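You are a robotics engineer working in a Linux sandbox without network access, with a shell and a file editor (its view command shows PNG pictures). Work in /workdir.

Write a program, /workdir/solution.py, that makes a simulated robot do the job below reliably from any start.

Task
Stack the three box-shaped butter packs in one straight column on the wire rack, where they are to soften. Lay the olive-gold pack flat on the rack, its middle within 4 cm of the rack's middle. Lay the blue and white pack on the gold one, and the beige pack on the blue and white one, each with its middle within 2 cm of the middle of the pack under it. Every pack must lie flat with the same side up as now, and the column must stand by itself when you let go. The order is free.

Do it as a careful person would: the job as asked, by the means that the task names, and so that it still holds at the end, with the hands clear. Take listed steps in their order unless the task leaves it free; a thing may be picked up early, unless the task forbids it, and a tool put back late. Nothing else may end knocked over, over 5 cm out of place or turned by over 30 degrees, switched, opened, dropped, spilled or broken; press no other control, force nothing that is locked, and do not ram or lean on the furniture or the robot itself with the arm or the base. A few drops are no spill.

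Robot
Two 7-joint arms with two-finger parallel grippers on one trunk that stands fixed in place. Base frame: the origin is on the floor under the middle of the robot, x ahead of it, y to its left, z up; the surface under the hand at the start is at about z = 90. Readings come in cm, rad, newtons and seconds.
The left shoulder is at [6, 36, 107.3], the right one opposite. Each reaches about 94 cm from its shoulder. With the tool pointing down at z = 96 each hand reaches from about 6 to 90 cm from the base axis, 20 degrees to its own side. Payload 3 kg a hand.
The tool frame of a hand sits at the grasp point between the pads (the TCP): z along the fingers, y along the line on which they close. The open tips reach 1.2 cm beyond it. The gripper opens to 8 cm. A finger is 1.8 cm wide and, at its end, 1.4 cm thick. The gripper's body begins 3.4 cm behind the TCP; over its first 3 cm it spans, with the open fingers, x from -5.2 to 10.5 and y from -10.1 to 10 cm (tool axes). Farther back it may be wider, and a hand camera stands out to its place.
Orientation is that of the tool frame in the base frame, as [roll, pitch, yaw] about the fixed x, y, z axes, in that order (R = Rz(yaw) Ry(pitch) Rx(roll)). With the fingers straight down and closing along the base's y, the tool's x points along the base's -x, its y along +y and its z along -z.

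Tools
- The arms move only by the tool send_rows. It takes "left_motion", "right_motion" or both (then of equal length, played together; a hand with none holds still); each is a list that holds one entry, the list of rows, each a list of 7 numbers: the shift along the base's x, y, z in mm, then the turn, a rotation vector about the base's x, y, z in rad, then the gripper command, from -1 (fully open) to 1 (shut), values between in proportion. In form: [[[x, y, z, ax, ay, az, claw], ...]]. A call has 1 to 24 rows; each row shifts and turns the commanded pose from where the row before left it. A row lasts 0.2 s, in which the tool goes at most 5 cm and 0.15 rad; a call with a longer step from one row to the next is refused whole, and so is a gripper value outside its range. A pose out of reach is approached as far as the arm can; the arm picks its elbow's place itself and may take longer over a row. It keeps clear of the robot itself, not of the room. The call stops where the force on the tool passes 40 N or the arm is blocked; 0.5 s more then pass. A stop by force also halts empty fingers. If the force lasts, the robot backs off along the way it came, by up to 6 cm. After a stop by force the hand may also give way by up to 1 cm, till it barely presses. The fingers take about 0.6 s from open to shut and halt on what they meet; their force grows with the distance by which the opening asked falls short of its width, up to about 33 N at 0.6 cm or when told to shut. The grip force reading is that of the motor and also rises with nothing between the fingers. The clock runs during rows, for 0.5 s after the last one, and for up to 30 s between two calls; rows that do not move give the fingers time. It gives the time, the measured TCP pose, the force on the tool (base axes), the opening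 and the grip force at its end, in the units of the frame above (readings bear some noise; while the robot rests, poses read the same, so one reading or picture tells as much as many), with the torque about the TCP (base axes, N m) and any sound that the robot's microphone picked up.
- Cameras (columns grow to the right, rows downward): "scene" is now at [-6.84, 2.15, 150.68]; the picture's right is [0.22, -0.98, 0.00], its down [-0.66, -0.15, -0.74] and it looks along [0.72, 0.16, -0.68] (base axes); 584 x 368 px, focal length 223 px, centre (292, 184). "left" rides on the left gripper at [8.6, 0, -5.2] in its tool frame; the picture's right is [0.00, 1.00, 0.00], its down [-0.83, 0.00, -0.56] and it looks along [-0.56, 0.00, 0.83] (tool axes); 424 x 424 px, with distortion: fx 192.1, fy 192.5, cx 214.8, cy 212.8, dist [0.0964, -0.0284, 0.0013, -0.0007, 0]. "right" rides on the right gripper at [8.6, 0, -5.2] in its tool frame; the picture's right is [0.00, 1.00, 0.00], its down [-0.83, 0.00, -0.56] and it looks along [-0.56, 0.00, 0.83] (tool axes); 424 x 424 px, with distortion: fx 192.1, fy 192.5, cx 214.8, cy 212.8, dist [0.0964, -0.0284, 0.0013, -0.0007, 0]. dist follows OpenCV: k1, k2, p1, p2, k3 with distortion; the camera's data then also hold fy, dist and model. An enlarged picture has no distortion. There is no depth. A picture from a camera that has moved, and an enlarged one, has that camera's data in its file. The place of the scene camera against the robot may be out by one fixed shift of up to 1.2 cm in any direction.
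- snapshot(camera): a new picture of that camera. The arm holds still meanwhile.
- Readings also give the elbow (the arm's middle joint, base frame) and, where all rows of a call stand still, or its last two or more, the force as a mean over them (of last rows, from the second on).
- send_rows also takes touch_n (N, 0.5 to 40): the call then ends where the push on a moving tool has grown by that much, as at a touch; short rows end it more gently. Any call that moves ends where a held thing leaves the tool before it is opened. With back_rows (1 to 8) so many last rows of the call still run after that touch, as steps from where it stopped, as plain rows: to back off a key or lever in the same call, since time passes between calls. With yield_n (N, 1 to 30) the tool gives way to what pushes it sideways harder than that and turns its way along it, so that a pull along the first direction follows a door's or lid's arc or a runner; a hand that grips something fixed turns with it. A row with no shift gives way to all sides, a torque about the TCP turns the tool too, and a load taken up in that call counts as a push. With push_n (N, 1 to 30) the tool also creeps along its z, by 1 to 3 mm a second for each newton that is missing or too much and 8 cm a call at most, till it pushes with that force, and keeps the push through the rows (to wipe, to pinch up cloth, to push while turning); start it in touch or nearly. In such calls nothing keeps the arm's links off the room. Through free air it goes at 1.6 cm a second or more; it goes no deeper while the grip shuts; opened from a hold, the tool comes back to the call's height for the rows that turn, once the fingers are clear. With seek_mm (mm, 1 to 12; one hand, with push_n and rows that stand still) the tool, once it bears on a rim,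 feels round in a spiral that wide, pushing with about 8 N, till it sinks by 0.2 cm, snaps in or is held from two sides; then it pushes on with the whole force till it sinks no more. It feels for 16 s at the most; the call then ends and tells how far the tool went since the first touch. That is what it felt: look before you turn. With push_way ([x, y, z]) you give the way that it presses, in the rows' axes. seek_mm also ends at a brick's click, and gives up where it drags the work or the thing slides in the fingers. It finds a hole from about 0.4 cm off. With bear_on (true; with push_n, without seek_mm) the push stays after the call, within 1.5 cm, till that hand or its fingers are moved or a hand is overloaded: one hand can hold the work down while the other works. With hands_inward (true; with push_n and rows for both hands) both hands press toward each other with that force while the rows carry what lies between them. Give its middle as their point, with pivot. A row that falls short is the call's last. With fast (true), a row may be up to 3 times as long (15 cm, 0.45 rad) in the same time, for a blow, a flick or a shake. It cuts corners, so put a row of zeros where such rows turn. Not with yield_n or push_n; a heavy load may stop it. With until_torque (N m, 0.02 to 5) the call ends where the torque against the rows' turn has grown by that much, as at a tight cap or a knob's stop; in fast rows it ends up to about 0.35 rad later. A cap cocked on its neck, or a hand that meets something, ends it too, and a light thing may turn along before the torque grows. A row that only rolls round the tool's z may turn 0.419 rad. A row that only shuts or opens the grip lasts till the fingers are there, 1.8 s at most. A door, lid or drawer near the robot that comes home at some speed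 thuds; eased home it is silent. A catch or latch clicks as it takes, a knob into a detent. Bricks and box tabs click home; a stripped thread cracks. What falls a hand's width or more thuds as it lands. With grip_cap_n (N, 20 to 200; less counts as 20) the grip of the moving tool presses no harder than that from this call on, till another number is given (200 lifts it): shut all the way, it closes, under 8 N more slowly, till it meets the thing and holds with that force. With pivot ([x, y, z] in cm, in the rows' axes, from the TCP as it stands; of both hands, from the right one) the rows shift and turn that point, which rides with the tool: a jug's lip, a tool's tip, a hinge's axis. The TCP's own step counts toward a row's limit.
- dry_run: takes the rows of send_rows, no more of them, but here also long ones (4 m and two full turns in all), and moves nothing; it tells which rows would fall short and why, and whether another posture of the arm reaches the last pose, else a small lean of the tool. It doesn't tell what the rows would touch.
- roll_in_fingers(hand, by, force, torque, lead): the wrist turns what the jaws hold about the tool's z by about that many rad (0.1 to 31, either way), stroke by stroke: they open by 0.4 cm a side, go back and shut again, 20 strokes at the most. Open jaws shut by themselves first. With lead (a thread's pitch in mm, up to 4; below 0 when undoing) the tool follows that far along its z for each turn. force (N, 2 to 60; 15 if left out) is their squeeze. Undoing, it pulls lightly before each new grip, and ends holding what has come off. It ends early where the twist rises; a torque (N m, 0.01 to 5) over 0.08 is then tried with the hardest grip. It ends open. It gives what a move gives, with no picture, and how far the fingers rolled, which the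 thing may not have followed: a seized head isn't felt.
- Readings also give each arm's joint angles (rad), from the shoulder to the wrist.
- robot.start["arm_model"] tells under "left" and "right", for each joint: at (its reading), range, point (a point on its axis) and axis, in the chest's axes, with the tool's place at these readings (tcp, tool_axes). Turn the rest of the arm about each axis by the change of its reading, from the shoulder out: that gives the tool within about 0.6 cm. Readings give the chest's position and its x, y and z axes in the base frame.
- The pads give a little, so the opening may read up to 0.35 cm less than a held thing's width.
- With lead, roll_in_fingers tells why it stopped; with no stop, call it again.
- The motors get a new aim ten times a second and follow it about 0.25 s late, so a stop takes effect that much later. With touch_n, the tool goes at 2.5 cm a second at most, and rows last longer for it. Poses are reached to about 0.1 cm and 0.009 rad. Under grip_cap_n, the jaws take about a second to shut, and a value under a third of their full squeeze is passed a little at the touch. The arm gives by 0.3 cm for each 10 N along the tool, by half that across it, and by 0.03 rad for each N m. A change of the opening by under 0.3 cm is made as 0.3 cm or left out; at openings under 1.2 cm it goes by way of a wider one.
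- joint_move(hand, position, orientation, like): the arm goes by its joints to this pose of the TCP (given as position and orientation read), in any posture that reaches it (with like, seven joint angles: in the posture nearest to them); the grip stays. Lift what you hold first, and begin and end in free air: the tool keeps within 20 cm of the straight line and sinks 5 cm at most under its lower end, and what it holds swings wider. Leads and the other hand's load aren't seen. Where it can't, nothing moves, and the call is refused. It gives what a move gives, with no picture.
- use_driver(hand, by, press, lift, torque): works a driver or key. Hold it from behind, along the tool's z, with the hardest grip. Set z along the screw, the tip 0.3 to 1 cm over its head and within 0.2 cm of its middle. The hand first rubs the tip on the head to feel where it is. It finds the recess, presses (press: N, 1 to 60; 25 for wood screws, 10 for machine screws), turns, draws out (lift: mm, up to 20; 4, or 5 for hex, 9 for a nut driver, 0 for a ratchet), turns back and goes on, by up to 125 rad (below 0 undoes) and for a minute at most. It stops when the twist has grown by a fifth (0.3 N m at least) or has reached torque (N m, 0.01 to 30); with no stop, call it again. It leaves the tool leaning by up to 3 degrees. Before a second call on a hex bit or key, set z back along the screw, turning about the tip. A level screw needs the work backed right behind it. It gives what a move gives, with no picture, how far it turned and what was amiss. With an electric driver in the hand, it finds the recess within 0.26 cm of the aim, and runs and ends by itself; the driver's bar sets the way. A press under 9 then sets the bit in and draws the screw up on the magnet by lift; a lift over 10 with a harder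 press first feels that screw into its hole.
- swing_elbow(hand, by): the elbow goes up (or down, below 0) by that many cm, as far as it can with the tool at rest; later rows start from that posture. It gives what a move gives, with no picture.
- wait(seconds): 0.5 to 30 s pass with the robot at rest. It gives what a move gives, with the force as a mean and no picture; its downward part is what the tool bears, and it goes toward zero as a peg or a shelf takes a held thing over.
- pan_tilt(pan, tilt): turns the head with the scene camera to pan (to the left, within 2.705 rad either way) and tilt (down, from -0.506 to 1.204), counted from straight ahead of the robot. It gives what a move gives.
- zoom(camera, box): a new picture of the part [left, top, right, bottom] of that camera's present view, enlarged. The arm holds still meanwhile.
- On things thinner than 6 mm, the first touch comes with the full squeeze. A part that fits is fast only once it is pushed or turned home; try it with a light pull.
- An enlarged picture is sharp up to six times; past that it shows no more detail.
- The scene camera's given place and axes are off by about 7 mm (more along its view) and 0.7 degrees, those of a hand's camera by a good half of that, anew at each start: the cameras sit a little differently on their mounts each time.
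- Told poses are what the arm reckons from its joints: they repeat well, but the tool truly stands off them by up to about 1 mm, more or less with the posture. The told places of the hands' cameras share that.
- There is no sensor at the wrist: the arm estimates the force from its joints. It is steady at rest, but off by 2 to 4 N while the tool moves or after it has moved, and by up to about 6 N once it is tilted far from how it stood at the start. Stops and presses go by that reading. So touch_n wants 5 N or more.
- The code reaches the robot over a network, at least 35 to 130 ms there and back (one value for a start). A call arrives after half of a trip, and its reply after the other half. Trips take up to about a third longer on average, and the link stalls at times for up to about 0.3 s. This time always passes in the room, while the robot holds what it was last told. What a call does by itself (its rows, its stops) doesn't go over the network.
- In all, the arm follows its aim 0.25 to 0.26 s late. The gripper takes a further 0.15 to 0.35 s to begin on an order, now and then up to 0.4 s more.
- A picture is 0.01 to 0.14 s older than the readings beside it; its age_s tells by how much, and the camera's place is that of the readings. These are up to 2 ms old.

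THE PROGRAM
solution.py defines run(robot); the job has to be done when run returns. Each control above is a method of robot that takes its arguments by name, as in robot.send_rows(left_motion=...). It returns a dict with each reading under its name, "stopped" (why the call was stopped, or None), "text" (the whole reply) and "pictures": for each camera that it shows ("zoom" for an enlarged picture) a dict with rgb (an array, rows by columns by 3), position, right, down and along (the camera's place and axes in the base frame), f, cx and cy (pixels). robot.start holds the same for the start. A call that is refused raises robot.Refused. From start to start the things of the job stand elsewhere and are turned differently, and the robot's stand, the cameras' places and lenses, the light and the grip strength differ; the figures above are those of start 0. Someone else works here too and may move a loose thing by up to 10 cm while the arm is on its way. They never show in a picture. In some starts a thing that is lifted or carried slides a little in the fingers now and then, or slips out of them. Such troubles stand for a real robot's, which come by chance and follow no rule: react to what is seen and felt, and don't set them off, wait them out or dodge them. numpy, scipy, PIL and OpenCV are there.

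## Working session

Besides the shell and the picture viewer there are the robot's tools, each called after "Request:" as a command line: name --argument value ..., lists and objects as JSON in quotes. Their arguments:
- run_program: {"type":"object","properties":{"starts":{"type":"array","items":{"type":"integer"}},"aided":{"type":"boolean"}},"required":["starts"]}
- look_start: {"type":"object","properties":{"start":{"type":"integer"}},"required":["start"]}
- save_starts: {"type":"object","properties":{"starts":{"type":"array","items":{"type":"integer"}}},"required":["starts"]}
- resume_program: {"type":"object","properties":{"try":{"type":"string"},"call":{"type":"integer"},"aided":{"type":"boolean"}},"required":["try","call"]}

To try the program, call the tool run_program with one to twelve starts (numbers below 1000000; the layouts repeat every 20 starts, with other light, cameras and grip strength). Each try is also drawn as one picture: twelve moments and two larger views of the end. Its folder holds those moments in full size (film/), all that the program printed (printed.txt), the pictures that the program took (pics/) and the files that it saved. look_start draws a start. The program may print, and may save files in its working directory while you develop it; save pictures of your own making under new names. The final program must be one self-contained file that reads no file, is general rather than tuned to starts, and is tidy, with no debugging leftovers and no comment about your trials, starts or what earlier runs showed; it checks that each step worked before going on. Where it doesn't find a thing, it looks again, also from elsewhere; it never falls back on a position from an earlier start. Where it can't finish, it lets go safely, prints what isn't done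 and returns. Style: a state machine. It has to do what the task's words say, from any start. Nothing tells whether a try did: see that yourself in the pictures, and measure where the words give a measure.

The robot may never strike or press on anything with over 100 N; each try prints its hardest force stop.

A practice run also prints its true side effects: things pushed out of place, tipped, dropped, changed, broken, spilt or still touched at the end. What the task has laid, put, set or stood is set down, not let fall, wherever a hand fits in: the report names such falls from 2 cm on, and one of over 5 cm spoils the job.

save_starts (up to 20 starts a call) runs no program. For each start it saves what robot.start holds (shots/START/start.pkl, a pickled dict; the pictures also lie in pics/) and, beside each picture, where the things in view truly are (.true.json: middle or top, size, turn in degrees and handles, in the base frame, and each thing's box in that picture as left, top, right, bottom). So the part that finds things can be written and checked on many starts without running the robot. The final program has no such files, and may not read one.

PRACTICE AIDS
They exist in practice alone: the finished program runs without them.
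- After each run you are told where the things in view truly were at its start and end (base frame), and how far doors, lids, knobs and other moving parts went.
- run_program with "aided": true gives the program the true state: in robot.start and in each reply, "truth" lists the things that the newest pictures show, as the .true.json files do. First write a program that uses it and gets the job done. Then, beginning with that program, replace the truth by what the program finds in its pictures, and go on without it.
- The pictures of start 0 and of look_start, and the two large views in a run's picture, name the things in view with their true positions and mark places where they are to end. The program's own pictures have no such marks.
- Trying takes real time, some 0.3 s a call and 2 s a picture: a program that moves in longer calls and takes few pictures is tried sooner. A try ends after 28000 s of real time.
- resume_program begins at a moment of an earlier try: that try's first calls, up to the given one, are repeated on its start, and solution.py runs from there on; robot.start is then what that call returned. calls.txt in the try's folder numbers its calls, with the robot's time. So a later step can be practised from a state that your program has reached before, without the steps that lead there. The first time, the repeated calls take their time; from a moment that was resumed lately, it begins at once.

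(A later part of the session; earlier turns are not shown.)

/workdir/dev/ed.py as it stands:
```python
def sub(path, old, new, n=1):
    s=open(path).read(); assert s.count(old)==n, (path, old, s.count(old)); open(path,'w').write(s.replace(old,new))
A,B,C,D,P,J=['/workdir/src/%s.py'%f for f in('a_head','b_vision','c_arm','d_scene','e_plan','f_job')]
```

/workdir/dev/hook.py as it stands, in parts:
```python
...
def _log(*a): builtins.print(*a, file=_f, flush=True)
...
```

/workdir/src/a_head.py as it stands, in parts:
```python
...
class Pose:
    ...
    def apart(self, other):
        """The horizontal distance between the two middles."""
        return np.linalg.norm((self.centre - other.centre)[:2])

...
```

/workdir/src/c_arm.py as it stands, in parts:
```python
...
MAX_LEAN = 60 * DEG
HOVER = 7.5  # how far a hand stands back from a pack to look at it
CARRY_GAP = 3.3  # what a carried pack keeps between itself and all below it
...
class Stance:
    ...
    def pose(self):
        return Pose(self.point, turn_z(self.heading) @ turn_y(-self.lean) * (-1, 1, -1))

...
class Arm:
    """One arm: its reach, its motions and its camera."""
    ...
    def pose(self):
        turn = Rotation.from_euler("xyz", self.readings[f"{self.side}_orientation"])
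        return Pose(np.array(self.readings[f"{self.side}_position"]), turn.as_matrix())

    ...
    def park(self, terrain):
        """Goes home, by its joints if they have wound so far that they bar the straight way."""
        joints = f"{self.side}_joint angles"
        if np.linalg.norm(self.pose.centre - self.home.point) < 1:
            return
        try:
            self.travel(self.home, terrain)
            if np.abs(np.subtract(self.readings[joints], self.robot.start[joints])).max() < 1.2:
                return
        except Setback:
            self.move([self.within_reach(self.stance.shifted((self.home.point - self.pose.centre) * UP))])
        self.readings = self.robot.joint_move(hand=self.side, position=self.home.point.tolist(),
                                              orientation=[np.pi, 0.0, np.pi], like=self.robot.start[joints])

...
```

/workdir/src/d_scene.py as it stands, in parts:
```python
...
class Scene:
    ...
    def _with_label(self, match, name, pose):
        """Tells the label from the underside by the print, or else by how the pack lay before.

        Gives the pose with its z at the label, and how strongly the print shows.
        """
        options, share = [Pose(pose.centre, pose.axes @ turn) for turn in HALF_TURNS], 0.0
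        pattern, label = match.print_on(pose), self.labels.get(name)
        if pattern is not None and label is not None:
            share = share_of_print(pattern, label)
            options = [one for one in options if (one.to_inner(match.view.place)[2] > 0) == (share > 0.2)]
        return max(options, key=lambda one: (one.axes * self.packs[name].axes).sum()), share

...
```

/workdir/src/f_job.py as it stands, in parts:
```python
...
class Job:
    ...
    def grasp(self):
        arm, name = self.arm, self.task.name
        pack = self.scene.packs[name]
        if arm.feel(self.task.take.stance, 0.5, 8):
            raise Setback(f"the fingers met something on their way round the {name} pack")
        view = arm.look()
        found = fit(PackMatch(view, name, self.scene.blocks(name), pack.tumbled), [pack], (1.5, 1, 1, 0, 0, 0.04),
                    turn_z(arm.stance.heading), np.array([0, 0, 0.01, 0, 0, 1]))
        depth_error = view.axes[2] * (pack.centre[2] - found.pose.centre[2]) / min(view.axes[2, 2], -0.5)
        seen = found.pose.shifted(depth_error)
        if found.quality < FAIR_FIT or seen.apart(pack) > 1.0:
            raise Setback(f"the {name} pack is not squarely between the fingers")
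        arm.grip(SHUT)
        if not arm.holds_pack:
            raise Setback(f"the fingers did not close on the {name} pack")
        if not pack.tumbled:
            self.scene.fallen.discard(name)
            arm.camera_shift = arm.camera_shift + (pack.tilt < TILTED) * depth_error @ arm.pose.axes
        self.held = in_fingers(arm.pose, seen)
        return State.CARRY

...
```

```bash
cd /workdir && cat src/b_vision.py; cat dev/build.sh dev/sum.sh dev/hook.py; ls runs | tail -20
```

```text
# -------------------------------------------------------------------------------- vision

# A colour is (log of green over red, counted from the table's wood; blue over green).
# For each pack: the stretch of colours that its top takes, and that of its sides.
COLOURS = {
    "gold": (((0.25, 0.15), (0.32, 0.60)), ((0.14, 0.05), (0.15, 0.36))),
    "blue": (((0.43, 0.89), (0.75, 1.35)), ((0.20, 0.72), (0.32, 0.84))),
    "beige": (((0.33, 0.66), (0.46, 0.90)), ((0.00, 0.45), (0.31, 0.79))),
}
COLOUR_SPREAD = np.array([0.05, 0.08])
UNSEEN = 0.45  # what a hidden part of a model scores: less than a match, more than a miss


def pack_model():
    """Sample points on a pack: per face, and per half edge with the two faces it joins."""
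    faces, normals, edges, joins = [], [], [], []
    for axis, sign in itertools.product(range(3), (-1, 1)):
        spots = grid([-0.8, -0.3, 0.3, 0.8], [-0.8, -0.3, 0.3, 0.8])
        faces.append(np.insert(spots, axis, sign, axis=1) * PACK_HALF)
        normals.append(sign * np.eye(3)[axis])
    for a, b in itertools.combinations(range(6), 2):
        way = np.cross(normals[a], normals[b])
        for half in (-1, 1) if way.any() else ():
            along = half * np.linspace(0.08, 0.88, 5)[:, None]
            edges.append((normals[a] + normals[b] + along * way) * PACK_HALF)
            joins.append((a, b))
    return np.array(faces), np.array(normals), np.array(edges), np.array(joins)


FACES, NORMALS, EDGES, JOINS = pack_model()
PRINT_GRID = grid(np.linspace(-0.8, 0.8, 40), np.linspace(-0.8, 0.8, 25), [1]).reshape(40, 25, 3)
FACE_AREAS = PACK_HALF.prod() / (np.abs(NORMALS) @ PACK_HALF)


def ramp(values, low, high):
    return np.clip((values - low) / (high - low), 0, 1)


def disc(size):
    return cv2.getStructuringElement(cv2.MORPH_ELLIPSE, (size, size))


def sample(image, pixels):
    flat = pixels.astype(np.float32).reshape(len(pixels), -1, 2)
    values = cv2.remap(image, flat, None, cv2.INTER_LINEAR, borderMode=cv2.BORDER_CONSTANT)
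    return values.reshape(pixels.shape[:-1] + image.shape[2:])


class View:
    """One picture, freed of distortion, with the maps that models are matched against."""

    def __init__(self, picture, shift=0.0, turn=np.eye(3)):
        self.place = np.array(picture["position"]) + shift
        self.axes = np.array([picture["right"], picture["down"], picture["along"]]) @ turn.T
        self.focal = np.array([picture["f"], picture.get("fy", picture["f"])])
        self.middle = np.array([picture["cx"], picture["cy"]])
        rgb = np.ascontiguousarray(picture["rgb"])
        self.depth = np.full(rgb.shape[:2], 1e3, np.float32)
        if "dist" in picture:
            matrix = np.vstack([np.c_[np.diag(self.focal), self.middle], UP])
            lens = np.array(picture["dist"], float)
            rgb = cv2.undistort(rgb, matrix, lens)
            self.depth[cv2.undistort(np.full_like(rgb[..., 0], 255), matrix, lens) < 255] = 0
        rows, columns = np.indices(rgb.shape[:2])
        self.rays = np.dstack([(np.dstack([columns, rows]) - self.middle) / self.focal,
                               np.ones(rgb.shape[:2])]) @ self.axes
        pixels_per_cm = self.focal[0] * max(-self.axes[2, 2], 0.6) / (self.place[2] - TABLE_Z)
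        self._make_maps(rgb.astype(np.float32), disc(2 * int(np.clip(0.28 * pixels_per_cm + 0.5, 2, 5)) + 1))

    def _make_maps(self, rgb, wire):
        red, green, blue = cv2.split(cv2.GaussianBlur(rgb, (0, 0), 0.8) + 8)
        hue = np.log(green / red)
        wood = (red > 50) & (red < 250) & (blue < 0.33 * red) & (hue < -0.33)
        hue -= np.clip(np.median(hue[wood]), -0.65, -0.42) if wood.sum() > 500 else -0.5
        self.shades = np.log(blue)
        self.wires = cv2.morphologyEx(blue / red, cv2.MORPH_TOPHAT, wire)
        hue, pale, light = (cv2.morphologyEx(layer, cv2.MORPH_OPEN, wire)
                            for layer in (hue, blue / green, np.log(red + green)))
        self.colour = np.dstack([np.minimum(hue, 0.75), np.minimum(pale, 1.35)])
        self.blue = ramp(pale, 1.05, 1.2)
        self.glare = ramp(light, np.log(380), np.log(460)) * ramp(hue, 0.25, 0.33)
        self.contrast = np.dstack([4 * np.minimum(hue, 0.6), 2 * np.minimum(pale, 1.1), light])

    def likeness(self, stretch):
        """How near each pixel's colour is to a stretch of colours, from 0 to 1."""
        start, end = np.array(stretch) / COLOUR_SPREAD
        off, way = self.colour / COLOUR_SPREAD - start, end - start
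        off -= np.clip(off @ way / (way @ way), 0, 1)[..., None] * way
        return ramp(np.linalg.norm(off, axis=-1), 2.0, 0.9).astype(np.float32)

    def project(self, points):
        seen = ((points - self.place) @ self.axes.T).astype(np.float32)
        depth = np.maximum(seen[..., 2], 0.5)
        return seen[..., :2] / depth[..., None] * self.focal + self.middle, depth

    def on_level(self, rays, z):
        return self.place + rays * ((z - self.place[2]) / np.minimum(rays[..., 2], -1e-3))[..., None]

    def at_height(self, pose, z):
        """The pose, moved along its line of sight until its middle is at the height z."""
        return Pose(self.on_level(pose.centre - self.place, z), pose.axes)

    def hide(self, blocks):
        self.depth = self.depth_behind(blocks)

    def depth_behind(self, blocks):
        """The depth from which on each pixel is hidden by one of the (pose, half size) blocks."""
        depth = self.depth
        for pose, half in blocks:
            start, ways = pose.to_inner(self.place), self.rays @ pose.axes + 1e-9
            a, b = (-half - start) / ways, (half - start) / ways
            enter, leave = np.minimum(a, b).max(-1), np.maximum(a, b).min(-1)
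            depth = np.where((enter < leave) & (enter > 0), np.minimum(depth, enter), depth)
        return depth.astype(np.float32)


def placed(points, centres, axes):
    """The points of a model under each of many poses."""
    moved = points.reshape(-1, 3) @ axes.transpose(0, 2, 1) + centres[:, None]
    return moved.reshape((len(centres),) + points.shape)


def agreement(values, weights, shown, unseen):
    """A weighted geometric mean over a model's parts, so that one bad part tells.

    Hidden parts count with the value `unseen`, or not at all if that is None.
    """
    seen = (weights * shown).sum(1) + 1e-6
    logs = (weights * shown * np.log(0.12 + 0.88 * values)).sum(1) + 1e-6 * np.log(0.12)
    if unseen is None:
        return np.exp(logs / seen)
    total = weights.sum(1) + 1e-6
    return np.exp((logs + (total - seen) * np.log(unseen)) / total)


def mean_where(values, free):
    return (values * free).sum(2) / np.maximum(free.sum(2), 1)


class PackMatch:
    """Scores poses of one pack in one view by the colours of its faces and by its edges."""
    half = PACK_HALF

    def __init__(self, view, name, blocks=(), any_side_up=False):
        self.view, self.depth = view, cv2.erode(view.depth_behind(blocks), disc(5))
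        self.top, self.side = (view.likeness(stretch) for stretch in COLOURS[name])
        self.top = np.maximum(self.top, 0.8 * view.glare).astype(np.float32)
        self.with_stripe, self.without_stripe = name == "blue", name != "blue" or any_side_up
        if any_side_up:  # a broad face on edge shows its print, or mirrors the table
            self.side = np.maximum(self.side, 0.7)

    def likelihood(self):
        return cv2.blur(self.top, (13, 13)) ** 4 * (1.1 - cv2.blur(self.top, (91, 91))) ** 2

    def __call__(self, centres, axes, width, unseen=UNSEEN):
        """Gives each pose's score, from 0 to 1, and the share of its edges that shows."""
        view = self.view
        to_eye = np.einsum("ni,nij->nj", view.place - centres, axes)[:, None] - NORMALS * PACK_HALF
        facing = (to_eye * NORMALS).sum(-1) / np.linalg.norm(to_eye, axis=-1)

        pixels, depth = view.project(placed(FACES, centres, axes))
        top = np.arange(len(axes)), (axes[:, 2] @ NORMALS.T).argmax(1)
        suits = sample(self.side, pixels)
        suits[top] = sample(self.top, pixels[top])
        free = sample(self.depth, pixels) > depth
        suits = mean_where(suits, free)
        stripe = ramp(mean_where(sample(view.blue, pixels), free)[top], 0.03, 0.22)
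        suits[top] *= self.with_stripe * stripe + self.without_stripe * (1 - stripe)
        colour = agreement(suits, np.maximum(facing, 0) * FACE_AREAS, free.mean(2), unseen)

        pixels, depth = view.project(placed(EDGES, centres, axes))
        way = pixels[:, :, -1:] - pixels[:, :, :1]
        length = np.linalg.norm(way, axis=-1, keepdims=True) + 1e-3
        across = width * way[..., ::-1] * (1, -1) / length
        sides = pixels + across, pixels - across
        free = np.minimum(*(sample(self.depth, side) for side in sides)) > depth
        step = mean_where(np.subtract(*(sample(view.contrast, side) for side in sides)), free[..., None])
        strength = np.linalg.norm(step, axis=-1)
        weights = np.sqrt(length[:, :, 0, 0]) * (facing[:, JOINS].max(-1) > 0.03)
        edges = agreement(strength / (strength + 0.25), weights, free.mean(2), unseen)
        return colour ** 0.4 * edges ** 0.6, (weights * free.mean(2)).sum(1) / (weights.sum(1) + 1e-6)

    def print_on(self, pose):
        """The fine pattern of the broad face that is toward the camera, or None if it shows badly."""
        eye = pose.to_inner(self.view.place)
        points = PRINT_GRID * PACK_HALF * (1, np.sign(eye[2]), np.sign(eye[2]))
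        pixels, depth = self.view.project(pose.to_outer(points))
        area = cv2.contourArea(pixels[[0, 0, -1, -1], [0, -1, -1, 0]].astype(np.float32))
        if area < 400 or abs(unit(eye)[2]) < 0.4 or (sample(self.depth, pixels) < depth).mean() > 0.1:
            return None
        shades = sample(self.view.shades, pixels)
        return cv2.GaussianBlur(shades, (0, 0), 0.9) - cv2.GaussianBlur(shades, (0, 0), 2.2)


def share_of_print(pattern, label):
    """How strongly the label's print, either way round, shows in the pattern: about 1 on the label itself."""
    label = label[5:-5, 3:-3]
    return max(cv2.matchTemplate(pattern, np.ascontiguousarray(turned), cv2.TM_CCOEFF).max()
               for turned in (label, label[::-1, ::-1])) / (label ** 2).sum()


class RackMatch:
    """Scores poses of the rack: wire along its rim and inside it, none around it."""
    half = RACK_HALF

    def __init__(self, view, blocks=()):
        self.view, self.depth = view, cv2.erode(view.depth_behind(blocks), disc(5))
        self.wire = ramp(view.wires, 0.03, 0.15)
        self.mesh = cv2.morphologyEx(self.wire, cv2.MORPH_CLOSE, disc(9))
        steps = np.linspace(-0.92, 0.92, 20)
        sides = np.array([side for sign in (-1, 1) for side in (grid(steps, [sign], [1]), grid([sign], steps, [1]))])
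        outward = np.where(np.abs(sides) == 1, sides, 0) * (1, 1, 0)
        self.rim, self.inside, self.outside = (sides * RACK_HALF + by * outward for by in (-0.2, -2.0, 1.8))

    def likelihood(self):
        return cv2.blur(self.mesh, (61, 61)) ** 4

    def __call__(self, centres, axes, width, unseen=UNSEEN):
        points = placed(np.array([self.rim, self.inside, self.outside]), centres, axes)
        pixels, depth = self.view.project(points)
        wire = np.minimum(1.3 * cv2.GaussianBlur(self.wire, (0, 0), width / 2), 1)
        suits = np.concatenate([sample(wire, pixels[:, 0]), sample(self.mesh, pixels[:, 1]),
                                1 - sample(self.mesh, pixels[:, 2])], axis=1)
        free = (sample(self.depth, pixels) > depth).reshape(suits.shape)
        shown = free.mean(2)
        return agreement(mean_where(suits, free), np.ones_like(shown), shown, unseen), shown.mean(1)


@dataclass
class Fit:
    pose: Pose
    score: float  # of the whole model, to compare fits by
    quality: float  # of the part that shows
    shown: float


def as_arrays(poses):
    return np.array([pose.centre for pose in poses]), np.array([pose.axes for pose in poses])


def fit(match, seeds, spread, frame=np.eye(3), stiffness=0.0, floor=None):
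    """An annealed random search round the seed poses.

    `spread` is how far it looks along and about the axes of `frame`; `stiffness` is what
    the square of each of these six steps costs. With `floor`, the model's lowest corner
    stays at that height.
    """
    rng = np.random.default_rng(0)
    spread = np.array(spread, float)
    centres, axes = as_arrays(seeds)

    def poses(seed, steps):
        moved = centres[seed] + steps[:, :3] @ frame.T
        turned = Rotation.from_rotvec(steps[:, 3:] @ frame.T).as_matrix() @ axes[seed]
        if floor is not None:
            moved[:, 2] = floor + np.abs(turned[:, 2]) @ match.half
        return moved, turned

    seed = np.arange(900) % len(seeds)
    steps = rng.normal(size=(len(seed), 6)) * spread * 0.6
    steps[:len(seeds)] = 0
    pixels_per_cm = match.view.focal[0] / max(np.linalg.norm(centres[0] - match.view.place), 1)
    coarse = np.clip(0.3 * pixels_per_cm * spread[:3].max(), 3, 8)
    for progress in np.linspace(0, 1, 8 + 2 * np.count_nonzero(spread)):
        scores = match(*poses(seed, steps), coarse * (1.8 / coarse) ** progress)[0]
        scores -= (stiffness * steps ** 2).sum(1)
        best = np.argsort(-scores)[:round(30 - 24 * progress)]
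        parents = np.resize(best, 240)
        noise = rng.normal(size=(240, 6)) * spread * 0.5 * 0.08 ** progress * rng.random((240, 1))
        noise[:len(best)] = 0
        seed, steps = seed[parents], steps[parents] + noise
    centre, turn = poses(seed[:1], steps[:1])
    quality, shown = match(centre, turn, 2.5, None)
    return Fit(Pose(centre[0], turn[0]), scores[best[0]], quality[0], shown[0])


def search(match, floor, lie=np.eye(3), spread=(1.5, 1.5, 0, 0, 0, 0.3), places=4):
    """Fits the model, turned by `lie` and standing at the height `floor`, at the view's likeliest places."""
    rng = np.random.default_rng(0)
    view, rise = match.view, np.abs(lie[2]) @ match.half
    spots = view.on_level(view.rays, floor + 2 * rise) - rise * UP
    steep = view.rays[..., 2] < -0.4 * np.linalg.norm(view.rays, axis=-1)
    near = steep & (np.linalg.norm(spots[..., :2], axis=-1) < 110) & (view.depth > 100)
    odds = (match.likelihood() * near).ravel().astype(float) + 1e-9
    spots = spots.reshape(-1, 3)[rng.choice(odds.size, 3000, p=odds / odds.sum())]
    seeds = [Pose(spot, turn_z(rng.uniform(0, np.pi)) @ lie) for spot in spots]
    left, fits = np.argsort(-match(*as_arrays(seeds), 4.0)[0]), []
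    while len(left) and len(fits) < places:
        close = np.linalg.norm(spots[left] - spots[left[0]], axis=1) < 5
        fits.append(fit(match, [seeds[i] for i in left[close][:20]], spread))
        left = left[~close]
    return sorted(fits, key=lambda found: -found.score)
#!/bin/sh
# usage: dev/build.sh [extra files appended after the program]
cd /workdir && cat src/a_head.py src/b_vision.py src/c_arm.py src/d_scene.py src/e_plan.py src/f_job.py "$@" > solution.py && python3 -c "import ast;ast.parse(open('solution.py').read())" && wc -l solution.py
#!/bin/sh
for d in runs/$1_*; do echo "$d: $(grep -h 'FOOL\|INJECT' $d/log.txt | cut -c1-20 | tr '\n' ';') sets $(grep -c 'is set down' $d/log.txt) plans $(grep -c ' PLAN$' $d/log.txt) | $(grep PRINT $d/log.txt | grep -v 'set down\|injected' | cut -c7-60 | uniq -c | tr -s ' ' | tr '\n' ';')"; done


# ---- development logging (not part of the final program)
import time, traceback, pickle, builtins
_f = open('log.txt', 'w')
def _log(*a): builtins.print(*a, file=_f, flush=True)
def print(*a): _log('PRINT', *a); builtins.print(*a)
def _p(p): return 'None' if p is None else f'({p.centre[0]:.1f},{p.centre[1]:.1f},{p.centre[2]:.1f} y{p.yaw/DEG:.0f} t{p.tilt/DEG:.0f}{"" if not p.tumbled else " UP" + "+-"[int(p.up.sum() < 0)] + "xyz"[np.abs(p.up).argmax()]})'
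def _s(s): return f'[{s.point[0]:.1f},{s.point[1]:.1f},{s.point[2]:.1f} h{s.heading/DEG:.0f} l{s.lean/DEG:.0f}]'
PICS = []
CTX = {'state': 'init'}
_view_init = View.__init__
def _vi(self, picture, shift=0.0, turn=np.eye(3)):
    _view_init(self, picture, shift, turn); PICS.append(dict(tag=CTX['state'], pic=picture, shift=shift, turn=turn, scene=pickle.dumps({k: (p.centre, p.axes) for k, p in {**CTX['job'].scene.packs, 'rack': CTX['job'].scene.rack}.items() if p}) if 'job' in CTX else None, truth=CTX.get('truth'), r={a.side: {k: v for k, v in a.readings.items() if k.startswith(a.side)} for a in CTX['job'].arms} if 'job' in CTX else None)); _log('   pic', len(PICS) - 1)
View.__init__ = _vi
_fit = fit
def fit(match, seeds, spread, *a, **k):
    f = _fit(match, seeds, spread, *a, **k)
    _log(f'     fit {getattr(match, "name", "rack")} n{len(seeds)} {_p(f.pose)} s{f.score:.2f} q{f.quality:.2f} v{f.shown:.2f}'); return f
_pm = PackMatch.__init__
def _pmi(self, view, name, *a): _pm(self, view, name, *a); self.name = name
PackMatch.__init__ = _pmi
def _wrap(n):
    m = getattr(Job, n)
    def w(self):
        CTX['state'], CTX['job'] = n, self; t = time.process_time()
        _log(f"{max(a.readings['clock'] for a in self.arms):6.1f} {n.upper()}")
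        r = m(self)
        if n in ('survey', 'calibrate', 'search', 'approach'): _log('   ', {k: _p(p) for k, p in self.scene.packs.items()}, 'rack', _p(self.scene.rack), 'turn', (Rotation.from_matrix(self.head.turn).as_rotvec() / DEG).round(1), 'missing', self.scene.missing)
        if n == 'plan' and self.task: T = self.task; _log('   ', T.name, T.take.arm.side, _s(T.take.stance), '->', _s(T.release.stance), 'onto', T.onto, 'slides', T.slides, f'cost {T.cost:.2f}')
        if n in ('grasp', 'align'): _log('    held', self.held.centre.round(2), round(level_lean(self.held) / DEG, 1), 'cam', self.arm.camera_shift.round(2), 'goal', _p(self.task.release.pack))
        if time.process_time() - t > 3: _log(f'    cpu {time.process_time() - t:.1f}')
        return r
    setattr(Job, n, w)
for _n in State:
    if _n is not State.END: _wrap(_n.name.lower())
_send = Arm._send
def _snd(self, rows, **o):
    r = _send(self, rows, **o); R = self.readings
    if r or o: _log('    send', _s(self.stance), o, str(r)[:110], 'F', R[self.side + '_ft_force'], 'op', self.opening)
    if 'truth' in R: _log('      truth', [(t['centre'], t['yaw'], t['tilt']) for t in R['truth'] if t['name'] in ('butter pack', 'cooling rack') and 'centre' in t]); CTX['truth'] = R['truth']
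    return r
Arm._send = _snd
_run = run
def run(robot):
    try: _run(robot)
    except Exception: print(traceback.format_exc())
    finally: pickle.dump(PICS, open('log.pkl', 'wb'))
_sp = share_of_print
def share_of_print(a, b):
    r = _sp(a, b); _log('    print', round(float(r), 2)); return r
_mv = Arm.move
def _move(self, stances, step=3.0):
    try: _mv(self, stances, step)
    except Setback: _log('    SHORT', _s(self.stance), 'for', _s(stances[-1]), self.readings[self.side + '_joint angles']); _log('    text', self.readings['text'][:300].replace('\n', ' ')); raise
Arm.move = _move
018_start110
018_start112
019_start103
019_start104
019_start110
019_start112
020_start103
020_start105
020_start110
020_start112
021_start112
022_start103
022_start110
022_start112
023_start101
023_start103
023_start104
023_start109
023_start112
023_start113
```

```bash
cd /workdir && cat > /tmp/e.py <<'EOF'
exec(open('dev/ed.py').read())
sub('src/c_arm.py', "self.robot.start[joints])).max() < 1.2:", "self.robot.start[joints])).max() < MAX_WINDING:")
sub('src/c_arm.py', "HOVER = 7.5  #", "MAX_WINDING = 0.7  # how far a parked arm's joints may be from where they began\nHOVER = 7.5  #")
sub('src/f_job.py', "seen.apart(pack) > 1.0:", "seen.apart(pack) > (2.0 if pack.tumbled else 1.0):")
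sub('src/d_scene.py', "(share > 0.2)]", "(share > 0.25)]")
EOF
python3 /tmp/e.py && cat >> dev/hook.py <<'EOF'
_park = Arm.park
def _prk(self, terrain):
    j = f"{self.side}_joint angles"; far = np.linalg.norm(self.pose.centre - self.home.point) >= 1
    jm = self.robot.joint_move
    _park(self, terrain)
    if far: _log('    parked', self.side, 'drift', np.subtract(self.readings[j], self.robot.start[j]).round(2), 'JM' if 'pictures' not in self.readings or not self.readings['pictures'] else '')
Arm.park = _prk
EOF
dev/build.sh dev/hook.py
```

```text
1373 solution.py
```

Request:
run_program --starts '[300,301,302,303,304,305,306,307,308,309,310,311]'

```text
start 300: the program ran to its end; ended at 188 s after 96 calls; force stops 0; side effects: none; picture: runs/024_start300/film.png
truly, at the start (base frame, cm): butter pack middle [56.0, -10.0, 92.0], turned -90.0 degrees; cooling rack top [75.4, 14.4, 91.8], turned 7.0 degrees; butter pack middle [69.0, -10.0, 92.0], turned -90.0 degrees; butter pack middle [82.0, -10.0, 92.0], turned -90.0 degrees; cooling rack middle [75.4, 14.4, 90.9], turned 7.0 degrees; clear cake box middle [60.2, 41.2, 91.8], turned -60.0 degrees; cake box lid middle [74.0, 49.2, 94.3], turned to 162.0 degrees (shut 0.0, open 162.0)
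truly, at the end (base frame, cm): butter pack middle [75.2, 14.7, 93.8], turned -90.0 degrees; cooling rack top [75.4, 14.4, 91.8], turned 7.0 degrees; butter pack middle [75.2, 14.6, 97.8], turned -91.0 degrees; butter pack middle [75.3, 14.7, 101.8], turned -89.0 degrees; clear cake box middle [60.2, 41.2, 91.8], turned -60.0 degrees; cake box lid middle [74.0, 49.2, 94.3], turned to 162.0 degrees (shut 0.0, open 162.0); cooling rack middle [75.4, 14.4, 90.9], turned 7.0 degrees
truly, parts that move: cake box lid turns from 0 (shut) to 162 (open) degrees: 162 at the start, 162 to 162 on the way, 162 at the end
carry: stopped in row 7 (left hand): the held thing left the tool; the commanded pose is now the measured one
The gold pack is set down at x = 75.2, y = 14.3.
The blue pack is set down at x = 75.1, y = 14.3.
carry: stopped in row 6 (right hand): the held thing left the tool; the commanded pose is now the measured one
carry: the beige pack slipped out of the fingers
carry: stopped in row 10 (right hand): the held thing left the tool; the commanded pose is now the measured one
carry: stopped in row 6 (left hand): the held thing left the tool; the commanded pose is now the measured one
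The beige pack is set down at x = 75.3, y = 14.2.
The column stands on the rack.

start 301: the program ran to its end; ended at 137 s after 72 calls; force stops 0; side effects: none; picture: runs/024_start301/film.png
truly, at the start (base frame, cm): butter pack middle [51.0, -10.0, 92.0], turned -90.0 degrees; cooling rack top [60.2, 13.3, 91.8], turned 3.0 degrees; butter pack middle [64.0, -10.0, 92.0], turned -90.0 degrees; butter pack middle [77.0, -10.0, 92.0], turned -90.0 degrees; cooling rack middle [60.2, 13.3, 90.9], turned 3.0 degrees; clear cake box middle [55.2, 41.2, 91.8], turned -60.0 degrees; cake box lid middle [69.0, 49.2, 94.3], turned to 162.0 degrees (shut 0.0, open 162.0); pumpkin cake middle [82.3, 45.3, 92.5]; paper square middle [83.2, 47.1, 90.1], its own corners [[78.4, 55.8, 90.0], [74.0, 43.9, 90.0], [88.7, 37.8, 90.0], [89.0, 51.8, 90.5]], 100% lying open
truly, at the end (base frame, cm): butter pack middle [60.2, 13.5, 93.8], turned -90.0 degrees; cooling rack top [60.2, 13.3, 91.8], turned 3.0 degrees; butter pack middle [60.3, 13.4, 97.8], turned -90.0 degrees; butter pack middle [60.5, 13.4, 101.8], turned -89.0 degrees; clear cake box middle [55.2, 41.2, 91.8], turned -60.0 degrees; cake box lid middle [69.0, 49.2, 94.3], turned to 162.0 degrees (shut 0.0, open 162.0); cooling rack middle [60.2, 13.3, 90.9], turned 3.0 degrees; pumpkin cake middle [82.3, 45.3, 92.5]; paper square middle [83.2, 47.1, 90.1], its own corners [[78.4, 55.8, 90.0], [74.0, 43.9, 90.0], [88.7, 37.8, 90.0], [89.0, 51.8, 90.5]], 100% lying open
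truly, parts that move: cake box lid turns from 0 (shut) to 162 (open) degrees: 162 at the start, 162 to 162 on the way, 162 at the end
carry: stopped in row 7 (right hand): the held thing left the tool; the commanded pose is now the measured one
carry: stopped in row 5 (right hand): the held thing left the tool; the commanded pose is now the measured one
The gold pack is set down at x = 60.2, y = 13.5.
The blue pack is set down at x = 60.3, y = 13.4.
The beige pack is set down at x = 60.5, y = 13.4.
The column stands on the rack.

start 302: the program ran to its end; ended at 92 s after 48 calls; force stops 0; side effects: none; picture: runs/024_start302/film.png
truly, at the start (base frame, cm): butter pack middle [51.0, -5.0, 92.0], turned -90.0 degrees; cooling rack top [71.1, 18.9, 91.8], turned -177.0 degrees; butter pack middle [64.0, -5.0, 92.0], turned -90.0 degrees; butter pack middle [77.0, -5.0, 92.0], turned -90.0 degrees; cooling rack middle [71.1, 18.9, 90.9], turned -177.0 degrees; clear cake box middle [55.2, 46.2, 91.8], turned -60.0 degrees; cake box lid middle [69.1, 54.2, 94.3], turned to 162.0 degrees (shut 0.0, open 162.0); pumpkin cake middle [82.3, 50.3, 92.5]; paper square middle [83.3, 52.0, 90.1], its own corners [[78.4, 60.8, 90.0], [74.0, 48.9, 90.0], [88.7, 42.8, 90.0], [89.0, 56.7, 90.5]], 100% lying open
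truly, at the end (base frame, cm): butter pack middle [70.5, 19.0, 93.8], turned -90.0 degrees; cooling rack top [71.1, 18.9, 91.8], turned -177.0 degrees; butter pack middle [70.4, 19.0, 97.8], turned -90.0 degrees; butter pack middle [70.5, 19.2, 101.8], turned -90.0 degrees; clear cake box middle [55.2, 46.2, 91.8], turned -60.0 degrees; cake box lid middle [69.1, 54.2, 94.3], turned to 162.0 degrees (shut 0.0, open 162.0); cooling rack middle [71.1, 18.9, 90.9], turned -177.0 degrees; pumpkin cake middle [82.3, 50.3, 92.5]
truly, parts that move: cake box lid turns from 0 (shut) to 162 (open) degrees: 162 at the start, 162 to 162 on the way, 162 at the end
The gold pack is set down at x = 70.5, y = 18.5.
The blue pack is set down at x = 70.5, y = 18.7.
The beige pack is set down at x = 70.5, y = 18.4.
The column stands on the rack.

start 303: the program ran to its end; ended at 161 s after 79 calls; force stops 0; side effects: none; picture: runs/024_start303/film.png
truly, at the start (base frame, cm): butter pack middle [46.0, -10.0, 92.0], turned -90.0 degrees; cooling rack top [63.6, 11.0, 91.8], turned 5.0 degrees; butter pack middle [59.0, -10.0, 92.0], turned -90.0 degrees; butter pack middle [72.0, -10.0, 92.0], turned -90.0 degrees; cooling rack middle [63.6, 11.0, 90.9], turned 5.0 degrees; clear cake box middle [50.2, 41.2, 91.8], turned -60.0 degrees; cake box lid middle [64.0, 49.2, 94.3], turned to 162.0 degrees (shut 0.0, open 162.0); pumpkin cake middle [77.3, 45.3, 92.5]
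truly, at the end (base frame, cm): butter pack middle [62.9, 11.2, 93.8], turned -90.0 degrees; cooling rack top [63.6, 11.0, 91.8], turned 5.0 degrees; butter pack middle [63.1, 11.3, 97.8], turned -86.0 degrees; butter pack middle [63.1, 11.1, 101.8], turned -86.0 degrees; clear cake box middle [50.2, 41.2, 91.8], turned -60.0 degrees; cake box lid middle [64.0, 49.2, 94.3], turned to 162.0 degrees (shut 0.0, open 162.0); pumpkin cake middle [77.3, 45.3, 92.5]; cooling rack middle [63.6, 11.0, 90.9], turned 5.0 degrees; paper square middle [78.2, 47.1, 90.1], its own corners [[73.4, 55.8, 90.0], [69.0, 43.9, 90.0], [83.7, 37.8, 90.0], [84.0, 51.8, 90.5]], 100% lying open
truly, parts that move: cake box lid turns from 0 (shut) to 162 (open) degrees: 162 at the start, 162 to 162 on the way, 162 at the end
The gold pack is set down at x = 62.9, y = 11.4.
carry: stopped in row 4 (right hand): the held thing left the tool; the commanded pose is now the measured one
carry: stopped in row 17 (right hand): the held thing left the tool; the commanded pose is now the measured one
The blue pack is set down at x = 63.0, y = 11.3.
The beige pack is set down at x = 63.1, y = 11.2.
The column stands on the rack.

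start 304: the program ran to its end; ended at 119 s after 63 calls; force stops 0; side effects: none; picture: runs/024_start304/film.png
truly, at the start (base frame, cm): butter pack middle [51.0, -10.0, 92.0], turned -90.0 degrees; cooling rack top [74.4, 15.5, 91.8], turned -175.0 degrees; butter pack middle [64.0, -10.0, 92.0], turned -90.0 degrees; butter pack middle [77.0, -10.0, 92.0], turned -90.0 degrees; cooling rack middle [74.4, 15.5, 90.9], turned -175.0 degrees; clear cake box middle [55.2, 41.2, 91.8], turned -60.0 degrees; cake box lid middle [69.1, 49.2, 94.3], turned to 162.0 degrees (shut 0.0, open 162.0); pumpkin cake middle [82.3, 45.3, 92.5]
truly, at the end (base frame, cm): butter pack middle [74.4, 16.1, 93.8], turned -90.0 degrees; cooling rack top [74.4, 15.5, 91.8], turned -175.0 degrees; butter pack middle [74.3, 16.2, 97.8], turned -90.0 degrees; butter pack middle [74.5, 16.2, 101.8], turned -87.0 degrees; clear cake box middle [55.2, 41.2, 91.8], turned -60.0 degrees; cake box lid middle [69.1, 49.2, 94.3], turned to 162.0 degrees (shut 0.0, open 162.0); cooling rack middle [74.4, 15.5, 90.9], turned -175.0 degrees; pumpkin cake middle [82.3, 45.3, 92.5]; paper square middle [83.3, 47.0, 90.1], its own corners [[78.4, 55.8, 90.0], [74.0, 43.9, 90.0], [88.7, 37.8, 90.0], [89.0, 51.7, 90.5]], 100% lying open
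truly, parts that move: cake box lid turns from 0 (shut) to 162 (open) degrees: 162 at the start, 162 to 162 on the way, 162 at the end
The gold pack is set down at x = 74.4, y = 16.2.
The blue pack is set down at x = 74.4, y = 16.3.
The beige pack is set down at x = 69.1, y = -9.0.
The beige pack is set down at x = 74.6, y = 16.4.
The column stands on the rack.

start 305: the program ran to its end; ended at 89 s after 48 calls; force stops 0; side effects: none; picture: runs/024_start305/film.png
truly, at the start (base frame, cm): butter pack middle [51.0, -10.0, 92.0], turned -90.0 degrees; cooling rack top [69.7, 13.8, 91.8], turned 173.0 degrees; butter pack middle [64.0, -10.0, 92.0], turned -90.0 degrees; butter pack middle [77.0, -10.0, 92.0], turned -90.0 degrees; cooling rack middle [69.7, 13.8, 90.9], turned 173.0 degrees; clear cake box middle [55.2, 41.2, 91.8], turned -60.0 degrees; cake box lid middle [69.0, 49.2, 94.3], turned to 162.0 degrees (shut 0.0, open 162.0)
truly, at the end (base frame, cm): butter pack middle [69.3, 14.5, 93.8], turned -90.0 degrees; cooling rack top [69.7, 13.8, 91.8], turned 173.0 degrees; butter pack middle [69.2, 14.6, 97.8], turned -91.0 degrees; butter pack middle [69.2, 14.4, 101.8], turned -89.0 degrees; clear cake box middle [55.2, 41.2, 91.8], turned -60.0 degrees; cake box lid middle [69.0, 49.2, 94.3], turned to 162.0 degrees (shut 0.0, open 162.0); cooling rack middle [69.7, 13.8, 90.9], turned 173.0 degrees; pumpkin cake middle [82.3, 45.3, 92.5]; paper square middle [83.2, 47.1, 90.1], its own corners [[78.4, 55.8, 90.0], [74.0, 43.9, 90.0], [88.7, 37.8, 90.0], [89.0, 51.8, 90.5]], 100% lying open
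truly, parts that move: cake box lid turns from 0 (shut) to 162 (open) degrees: 162 at the start, 162 to 162 on the way, 162 at the end
The gold pack is set down at x = 69.2, y = 14.1.
The blue pack is set down at x = 69.2, y = 14.2.
The beige pack is set down at x = 69.2, y = 14.7.
The column stands on the rack.

start 306: the program ran to its end; ended at 91 s after 48 calls; force stops 0; side effects: none; picture: runs/024_start306/film.png
truly, at the start (base frame, cm): butter pack middle [51.0, -5.0, 92.0], turned -90.0 degrees; cooling rack top [66.0, 16.8, 91.8], turned 3.0 degrees; butter pack middle [64.0, -5.0, 92.0], turned -90.0 degrees; butter pack middle [77.0, -5.0, 92.0], turned -90.0 degrees; cooling rack middle [66.0, 16.8, 90.9], turned 3.0 degrees; clear cake box middle [55.2, 46.2, 91.8], turned -60.0 degrees; cake box lid middle [69.1, 54.2, 94.3], turned to 162.0 degrees (shut 0.0, open 162.0); pumpkin cake middle [82.3, 50.3, 92.5]; paper square middle [83.3, 52.0, 90.1], its own corners [[78.4, 60.8, 90.0], [74.0, 48.9, 90.0], [88.7, 42.8, 90.0], [89.0, 56.7, 90.5]], 100% lying open
truly, at the end (base frame, cm): butter pack middle [65.5, 16.8, 93.8], turned -113.0 degrees; butter pack middle [65.5, 16.8, 97.8], turned -112.0 degrees; butter pack middle [65.5, 16.6, 101.8], turned -111.0 degrees; clear cake box middle [55.2, 46.2, 91.8], turned -60.0 degrees; cake box lid middle [69.1, 54.2, 94.3], turned to 162.0 degrees (shut 0.0, open 162.0); cooling rack middle [66.0, 16.8, 90.9], turned 3.0 degrees; pumpkin cake middle [82.3, 50.3, 92.5]
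truly, parts that move: cake box lid turns from 0 (shut) to 162 (open) degrees: 162 at the start, 162 to 162 on the way, 162 at the end
The gold pack is set down at x = 65.4, y = 16.5.
The blue pack is set down at x = 65.4, y = 16.5.
The beige pack is set down at x = 65.5, y = 16.7.
The column stands on the rack.

start 307: the program ran to its end; ended at 253 s after 128 calls; force stops 0; side effects: none; picture: runs/024_start307/film.png
truly, at the start (base frame, cm): butter pack middle [56.0, -5.0, 92.0], turned -90.0 degrees; cooling rack top [69.6, 15.6, 91.8], turned 176.0 degrees; butter pack middle [69.0, -5.0, 92.0], turned -90.0 degrees; butter pack middle [82.0, -5.0, 92.0], turned -90.0 degrees; cooling rack middle [69.6, 15.6, 90.9], turned 176.0 degrees; clear cake box middle [60.2, 46.2, 91.8], turned -60.0 degrees; cake box lid middle [74.1, 54.2, 94.3], turned to 162.0 degrees (shut 0.0, open 162.0); pumpkin cake middle [87.3, 50.3, 92.5]
truly, at the end (base frame, cm): butter pack middle [68.7, 14.6, 93.8], turned -90.0 degrees; butter pack middle [68.6, 14.7, 97.8], turned -90.0 degrees; butter pack middle [68.7, 14.9, 101.8], turned -91.0 degrees; clear cake box middle [60.2, 46.2, 91.8], turned -60.0 degrees; cake box lid middle [74.1, 54.2, 94.3], turned to 162.0 degrees (shut 0.0, open 162.0); cooling rack middle [69.6, 15.6, 90.9], turned 176.0 degrees
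truly, parts that move: cake box lid turns from 0 (shut) to 162 (open) degrees: 162 at the start, 162 to 162 on the way, 162 at the end
The gold pack is set down at x = 68.7, y = 15.0.
The blue pack is set down at x = 68.7, y = 15.2.
The beige pack is set down at x = 68.7, y = 14.3.
The beige pack is set down at x = 61.0, y = -5.0.
The beige pack is set down at x = 68.6, y = 15.2.
The beige pack is set down at x = 61.1, y = -5.0.
The beige pack is set down at x = 68.6, y = 15.1.
The column stands on the rack.

start 308: the program ran to its end; ended at 125 s after 70 calls; force stops 0; side effects: none; picture: runs/024_start308/film.png
truly, at the start (base frame, cm): butter pack middle [46.0, -5.0, 92.0], turned -90.0 degrees; cooling rack top [58.9, 17.9, 91.8], turned 4.0 degrees; butter pack middle [59.0, -5.0, 92.0], turned -90.0 degrees; butter pack middle [72.0, -5.0, 92.0], turned -90.0 degrees; cooling rack middle [58.9, 17.9, 90.9], turned 4.0 degrees; clear cake box middle [50.2, 46.2, 91.8], turned -60.0 degrees
truly, at the end (base frame, cm): butter pack middle [57.5, 17.5, 93.8], turned -90.0 degrees; butter pack middle [57.5, 17.6, 97.8], turned -90.0 degrees; butter pack middle [57.5, 17.6, 101.8], turned -91.0 degrees; clear cake box middle [50.2, 46.2, 91.8], turned -60.0 degrees; cake box lid middle [64.1, 54.2, 94.3], turned to 162.0 degrees (shut 0.0, open 162.0); cooling rack middle [58.9, 17.9, 90.9], turned 4.0 degrees; pumpkin cake middle [77.3, 50.3, 92.5]; paper square middle [78.3, 52.0, 90.1], its own corners [[73.4, 60.8, 90.0], [69.0, 48.9, 90.0], [83.7, 42.8, 90.0], [84.0, 56.7, 90.5]], 100% lying open
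truly, parts that move: cake box lid turns from 0 (shut) to 162 (open) degrees: 162 at the start, 162 to 162 on the way, 162 at the end
grasp: the gold pack is not squarely between the fingers
Sliding the gold pack to where it can be gripped.
The gold pack is set down at x = 57.5, y = 17.3.
The blue pack is set down at x = 57.5, y = 17.4.
The beige pack is set down at x = 57.5, y = 17.3.
The column stands on the rack.

start 309: the program ran to its end; ended at 92 s after 48 calls; force stops 0; side effects: none; picture: runs/024_start309/film.png
truly, at the start (base frame, cm): butter pack middle [51.0, -10.0, 92.0], turned -90.0 degrees; cooling rack top [63.0, 15.6, 91.8], turned -5.0 degrees; butter pack middle [64.0, -10.0, 92.0], turned -90.0 degrees; butter pack middle [77.0, -10.0, 92.0], turned -90.0 degrees; cooling rack middle [63.0, 15.6, 90.9], turned -5.0 degrees; clear cake box middle [55.2, 41.2, 91.8], turned -60.0 degrees; cake box lid middle [69.1, 49.2, 94.3], turned to 162.0 degrees (shut 0.0, open 162.0); pumpkin cake middle [82.3, 45.3, 92.5]; paper square middle [83.3, 47.0, 90.1], its own corners [[78.4, 55.8, 90.0], [74.0, 43.9, 90.0], [88.7, 37.8, 90.0], [89.0, 51.7, 90.5]], 100% lying open
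truly, at the end (base frame, cm): butter pack middle [62.3, 15.3, 93.8], turned -90.0 degrees; cooling rack top [63.0, 15.6, 91.8], turned -5.0 degrees; butter pack middle [62.2, 15.1, 97.8], turned -89.0 degrees; butter pack middle [62.1, 15.0, 101.8], turned -87.0 degrees; clear cake box middle [55.2, 41.2, 91.8], turned -60.0 degrees; cake box lid middle [69.1, 49.2, 94.3], turned to 162.0 degrees (shut 0.0, open 162.0); cooling rack middle [63.0, 15.6, 90.9], turned -5.0 degrees; pumpkin cake middle [82.3, 45.3, 92.5]; paper square middle [83.3, 47.0, 90.1], its own corners [[78.4, 55.8, 90.0], [74.0, 43.9, 90.0], [88.7, 37.8, 90.0], [89.0, 51.7, 90.5]], 100% lying open
truly, parts that move: cake box lid turns from 0 (shut) to 162 (open) degrees: 162 at the start, 162 to 162 on the way, 162 at the end
The gold pack is set down at x = 62.3, y = 15.1.
The blue pack is set down at x = 62.2, y = 15.1.
The beige pack is set down at x = 62.1, y = 14.9.
The column stands on the rack.

start 310: the program ran to its end; ended at 119 s after 60 calls; force stops 0; side effects: none; picture: runs/024_start310/film.png
truly, at the start (base frame, cm): butter pack middle [51.0, -10.0, 92.0], turned -90.0 degrees; cooling rack top [67.5, 13.6, 91.8], turned 170.0 degrees; butter pack middle [64.0, -10.0, 92.0], turned -90.0 degrees; butter pack middle [77.0, -10.0, 92.0], turned -90.0 degrees; cooling rack middle [67.5, 13.6, 90.9], turned 170.0 degrees; clear cake box middle [55.2, 41.2, 91.8], turned -60.0 degrees; cake box lid middle [69.0, 49.2, 94.3], turned to 162.0 degrees (shut 0.0, open 162.0)
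truly, at the end (base frame, cm): butter pack middle [67.1, 14.5, 93.8], turned -101.0 degrees; cooling rack top [67.5, 13.6, 91.8], turned 169.0 degrees; butter pack middle [67.1, 14.7, 97.8], turned -100.0 degrees; butter pack middle [66.9, 14.5, 101.8], turned -97.0 degrees; clear cake box middle [55.2, 41.2, 91.8], turned -60.0 degrees; cake box lid middle [69.0, 49.2, 94.3], turned to 162.0 degrees (shut 0.0, open 162.0); cooling rack middle [67.5, 13.6, 90.9], turned 169.0 degrees; pumpkin cake middle [82.3, 45.3, 92.5]; paper square middle [83.2, 47.1, 90.1], its own corners [[78.4, 55.8, 90.0], [74.0, 43.9, 90.0], [88.7, 37.8, 90.0], [89.0, 51.8, 90.5]], 100% lying open
truly, parts that move: cake box lid turns from 0 (shut) to 162 (open) degrees: 162 at the start, 162 to 162 on the way, 162 at the end
The gold pack is set down at x = 67.0, y = 14.0.
carry: stopped in row 4 (left hand): the held thing left the tool; the commanded pose is now the measured one
The blue pack is set down at x = 67.0, y = 14.1.
The beige pack is set down at x = 66.9, y = 14.2.
The column stands on the rack.

start 311: the program ran to its end; ended at 92 s after 50 calls; force stops 0; side effects: none; picture: runs/024_start311/film.png
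truly, at the start (base frame, cm): butter pack middle [51.0, -5.0, 92.0], turned -90.0 degrees; cooling rack top [62.6, 17.9, 91.8], turned 5.0 degrees; butter pack middle [64.0, -5.0, 92.0], turned -90.0 degrees; butter pack middle [77.0, -5.0, 92.0], turned -90.0 degrees; cooling rack middle [62.6, 17.9, 90.9], turned 5.0 degrees; clear cake box middle [55.2, 46.2, 91.8], turned -60.0 degrees; cake box lid middle [69.1, 54.2, 94.3], turned to 162.0 degrees (shut 0.0, open 162.0); pumpkin cake middle [82.3, 50.3, 92.5]
truly, at the end (base frame, cm): butter pack middle [62.3, 17.9, 93.8], turned -91.0 degrees; cooling rack top [62.6, 17.9, 91.8], turned 5.0 degrees; butter pack middle [62.3, 17.9, 97.8], turned -91.0 degrees; butter pack middle [62.0, 17.8, 101.8], turned -89.0 degrees; clear cake box middle [55.2, 46.2, 91.8], turned -60.0 degrees; cooling rack middle [62.6, 17.9, 90.9], turned 5.0 degrees; cake box lid middle [69.1, 54.2, 94.3], turned to 162.0 degrees (shut 0.0, open 162.0); pumpkin cake middle [82.3, 50.3, 92.5]
truly, parts that move: cake box lid turns from 0 (shut) to 162 (open) degrees: 162 at the start, 162 to 162 on the way, 162 at the end
The gold pack is set down at x = 62.3, y = 17.4.
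The blue pack is set down at x = 62.3, y = 17.5.
The beige pack is set down at x = 62.1, y = 17.7.
The column stands on the rack.
```

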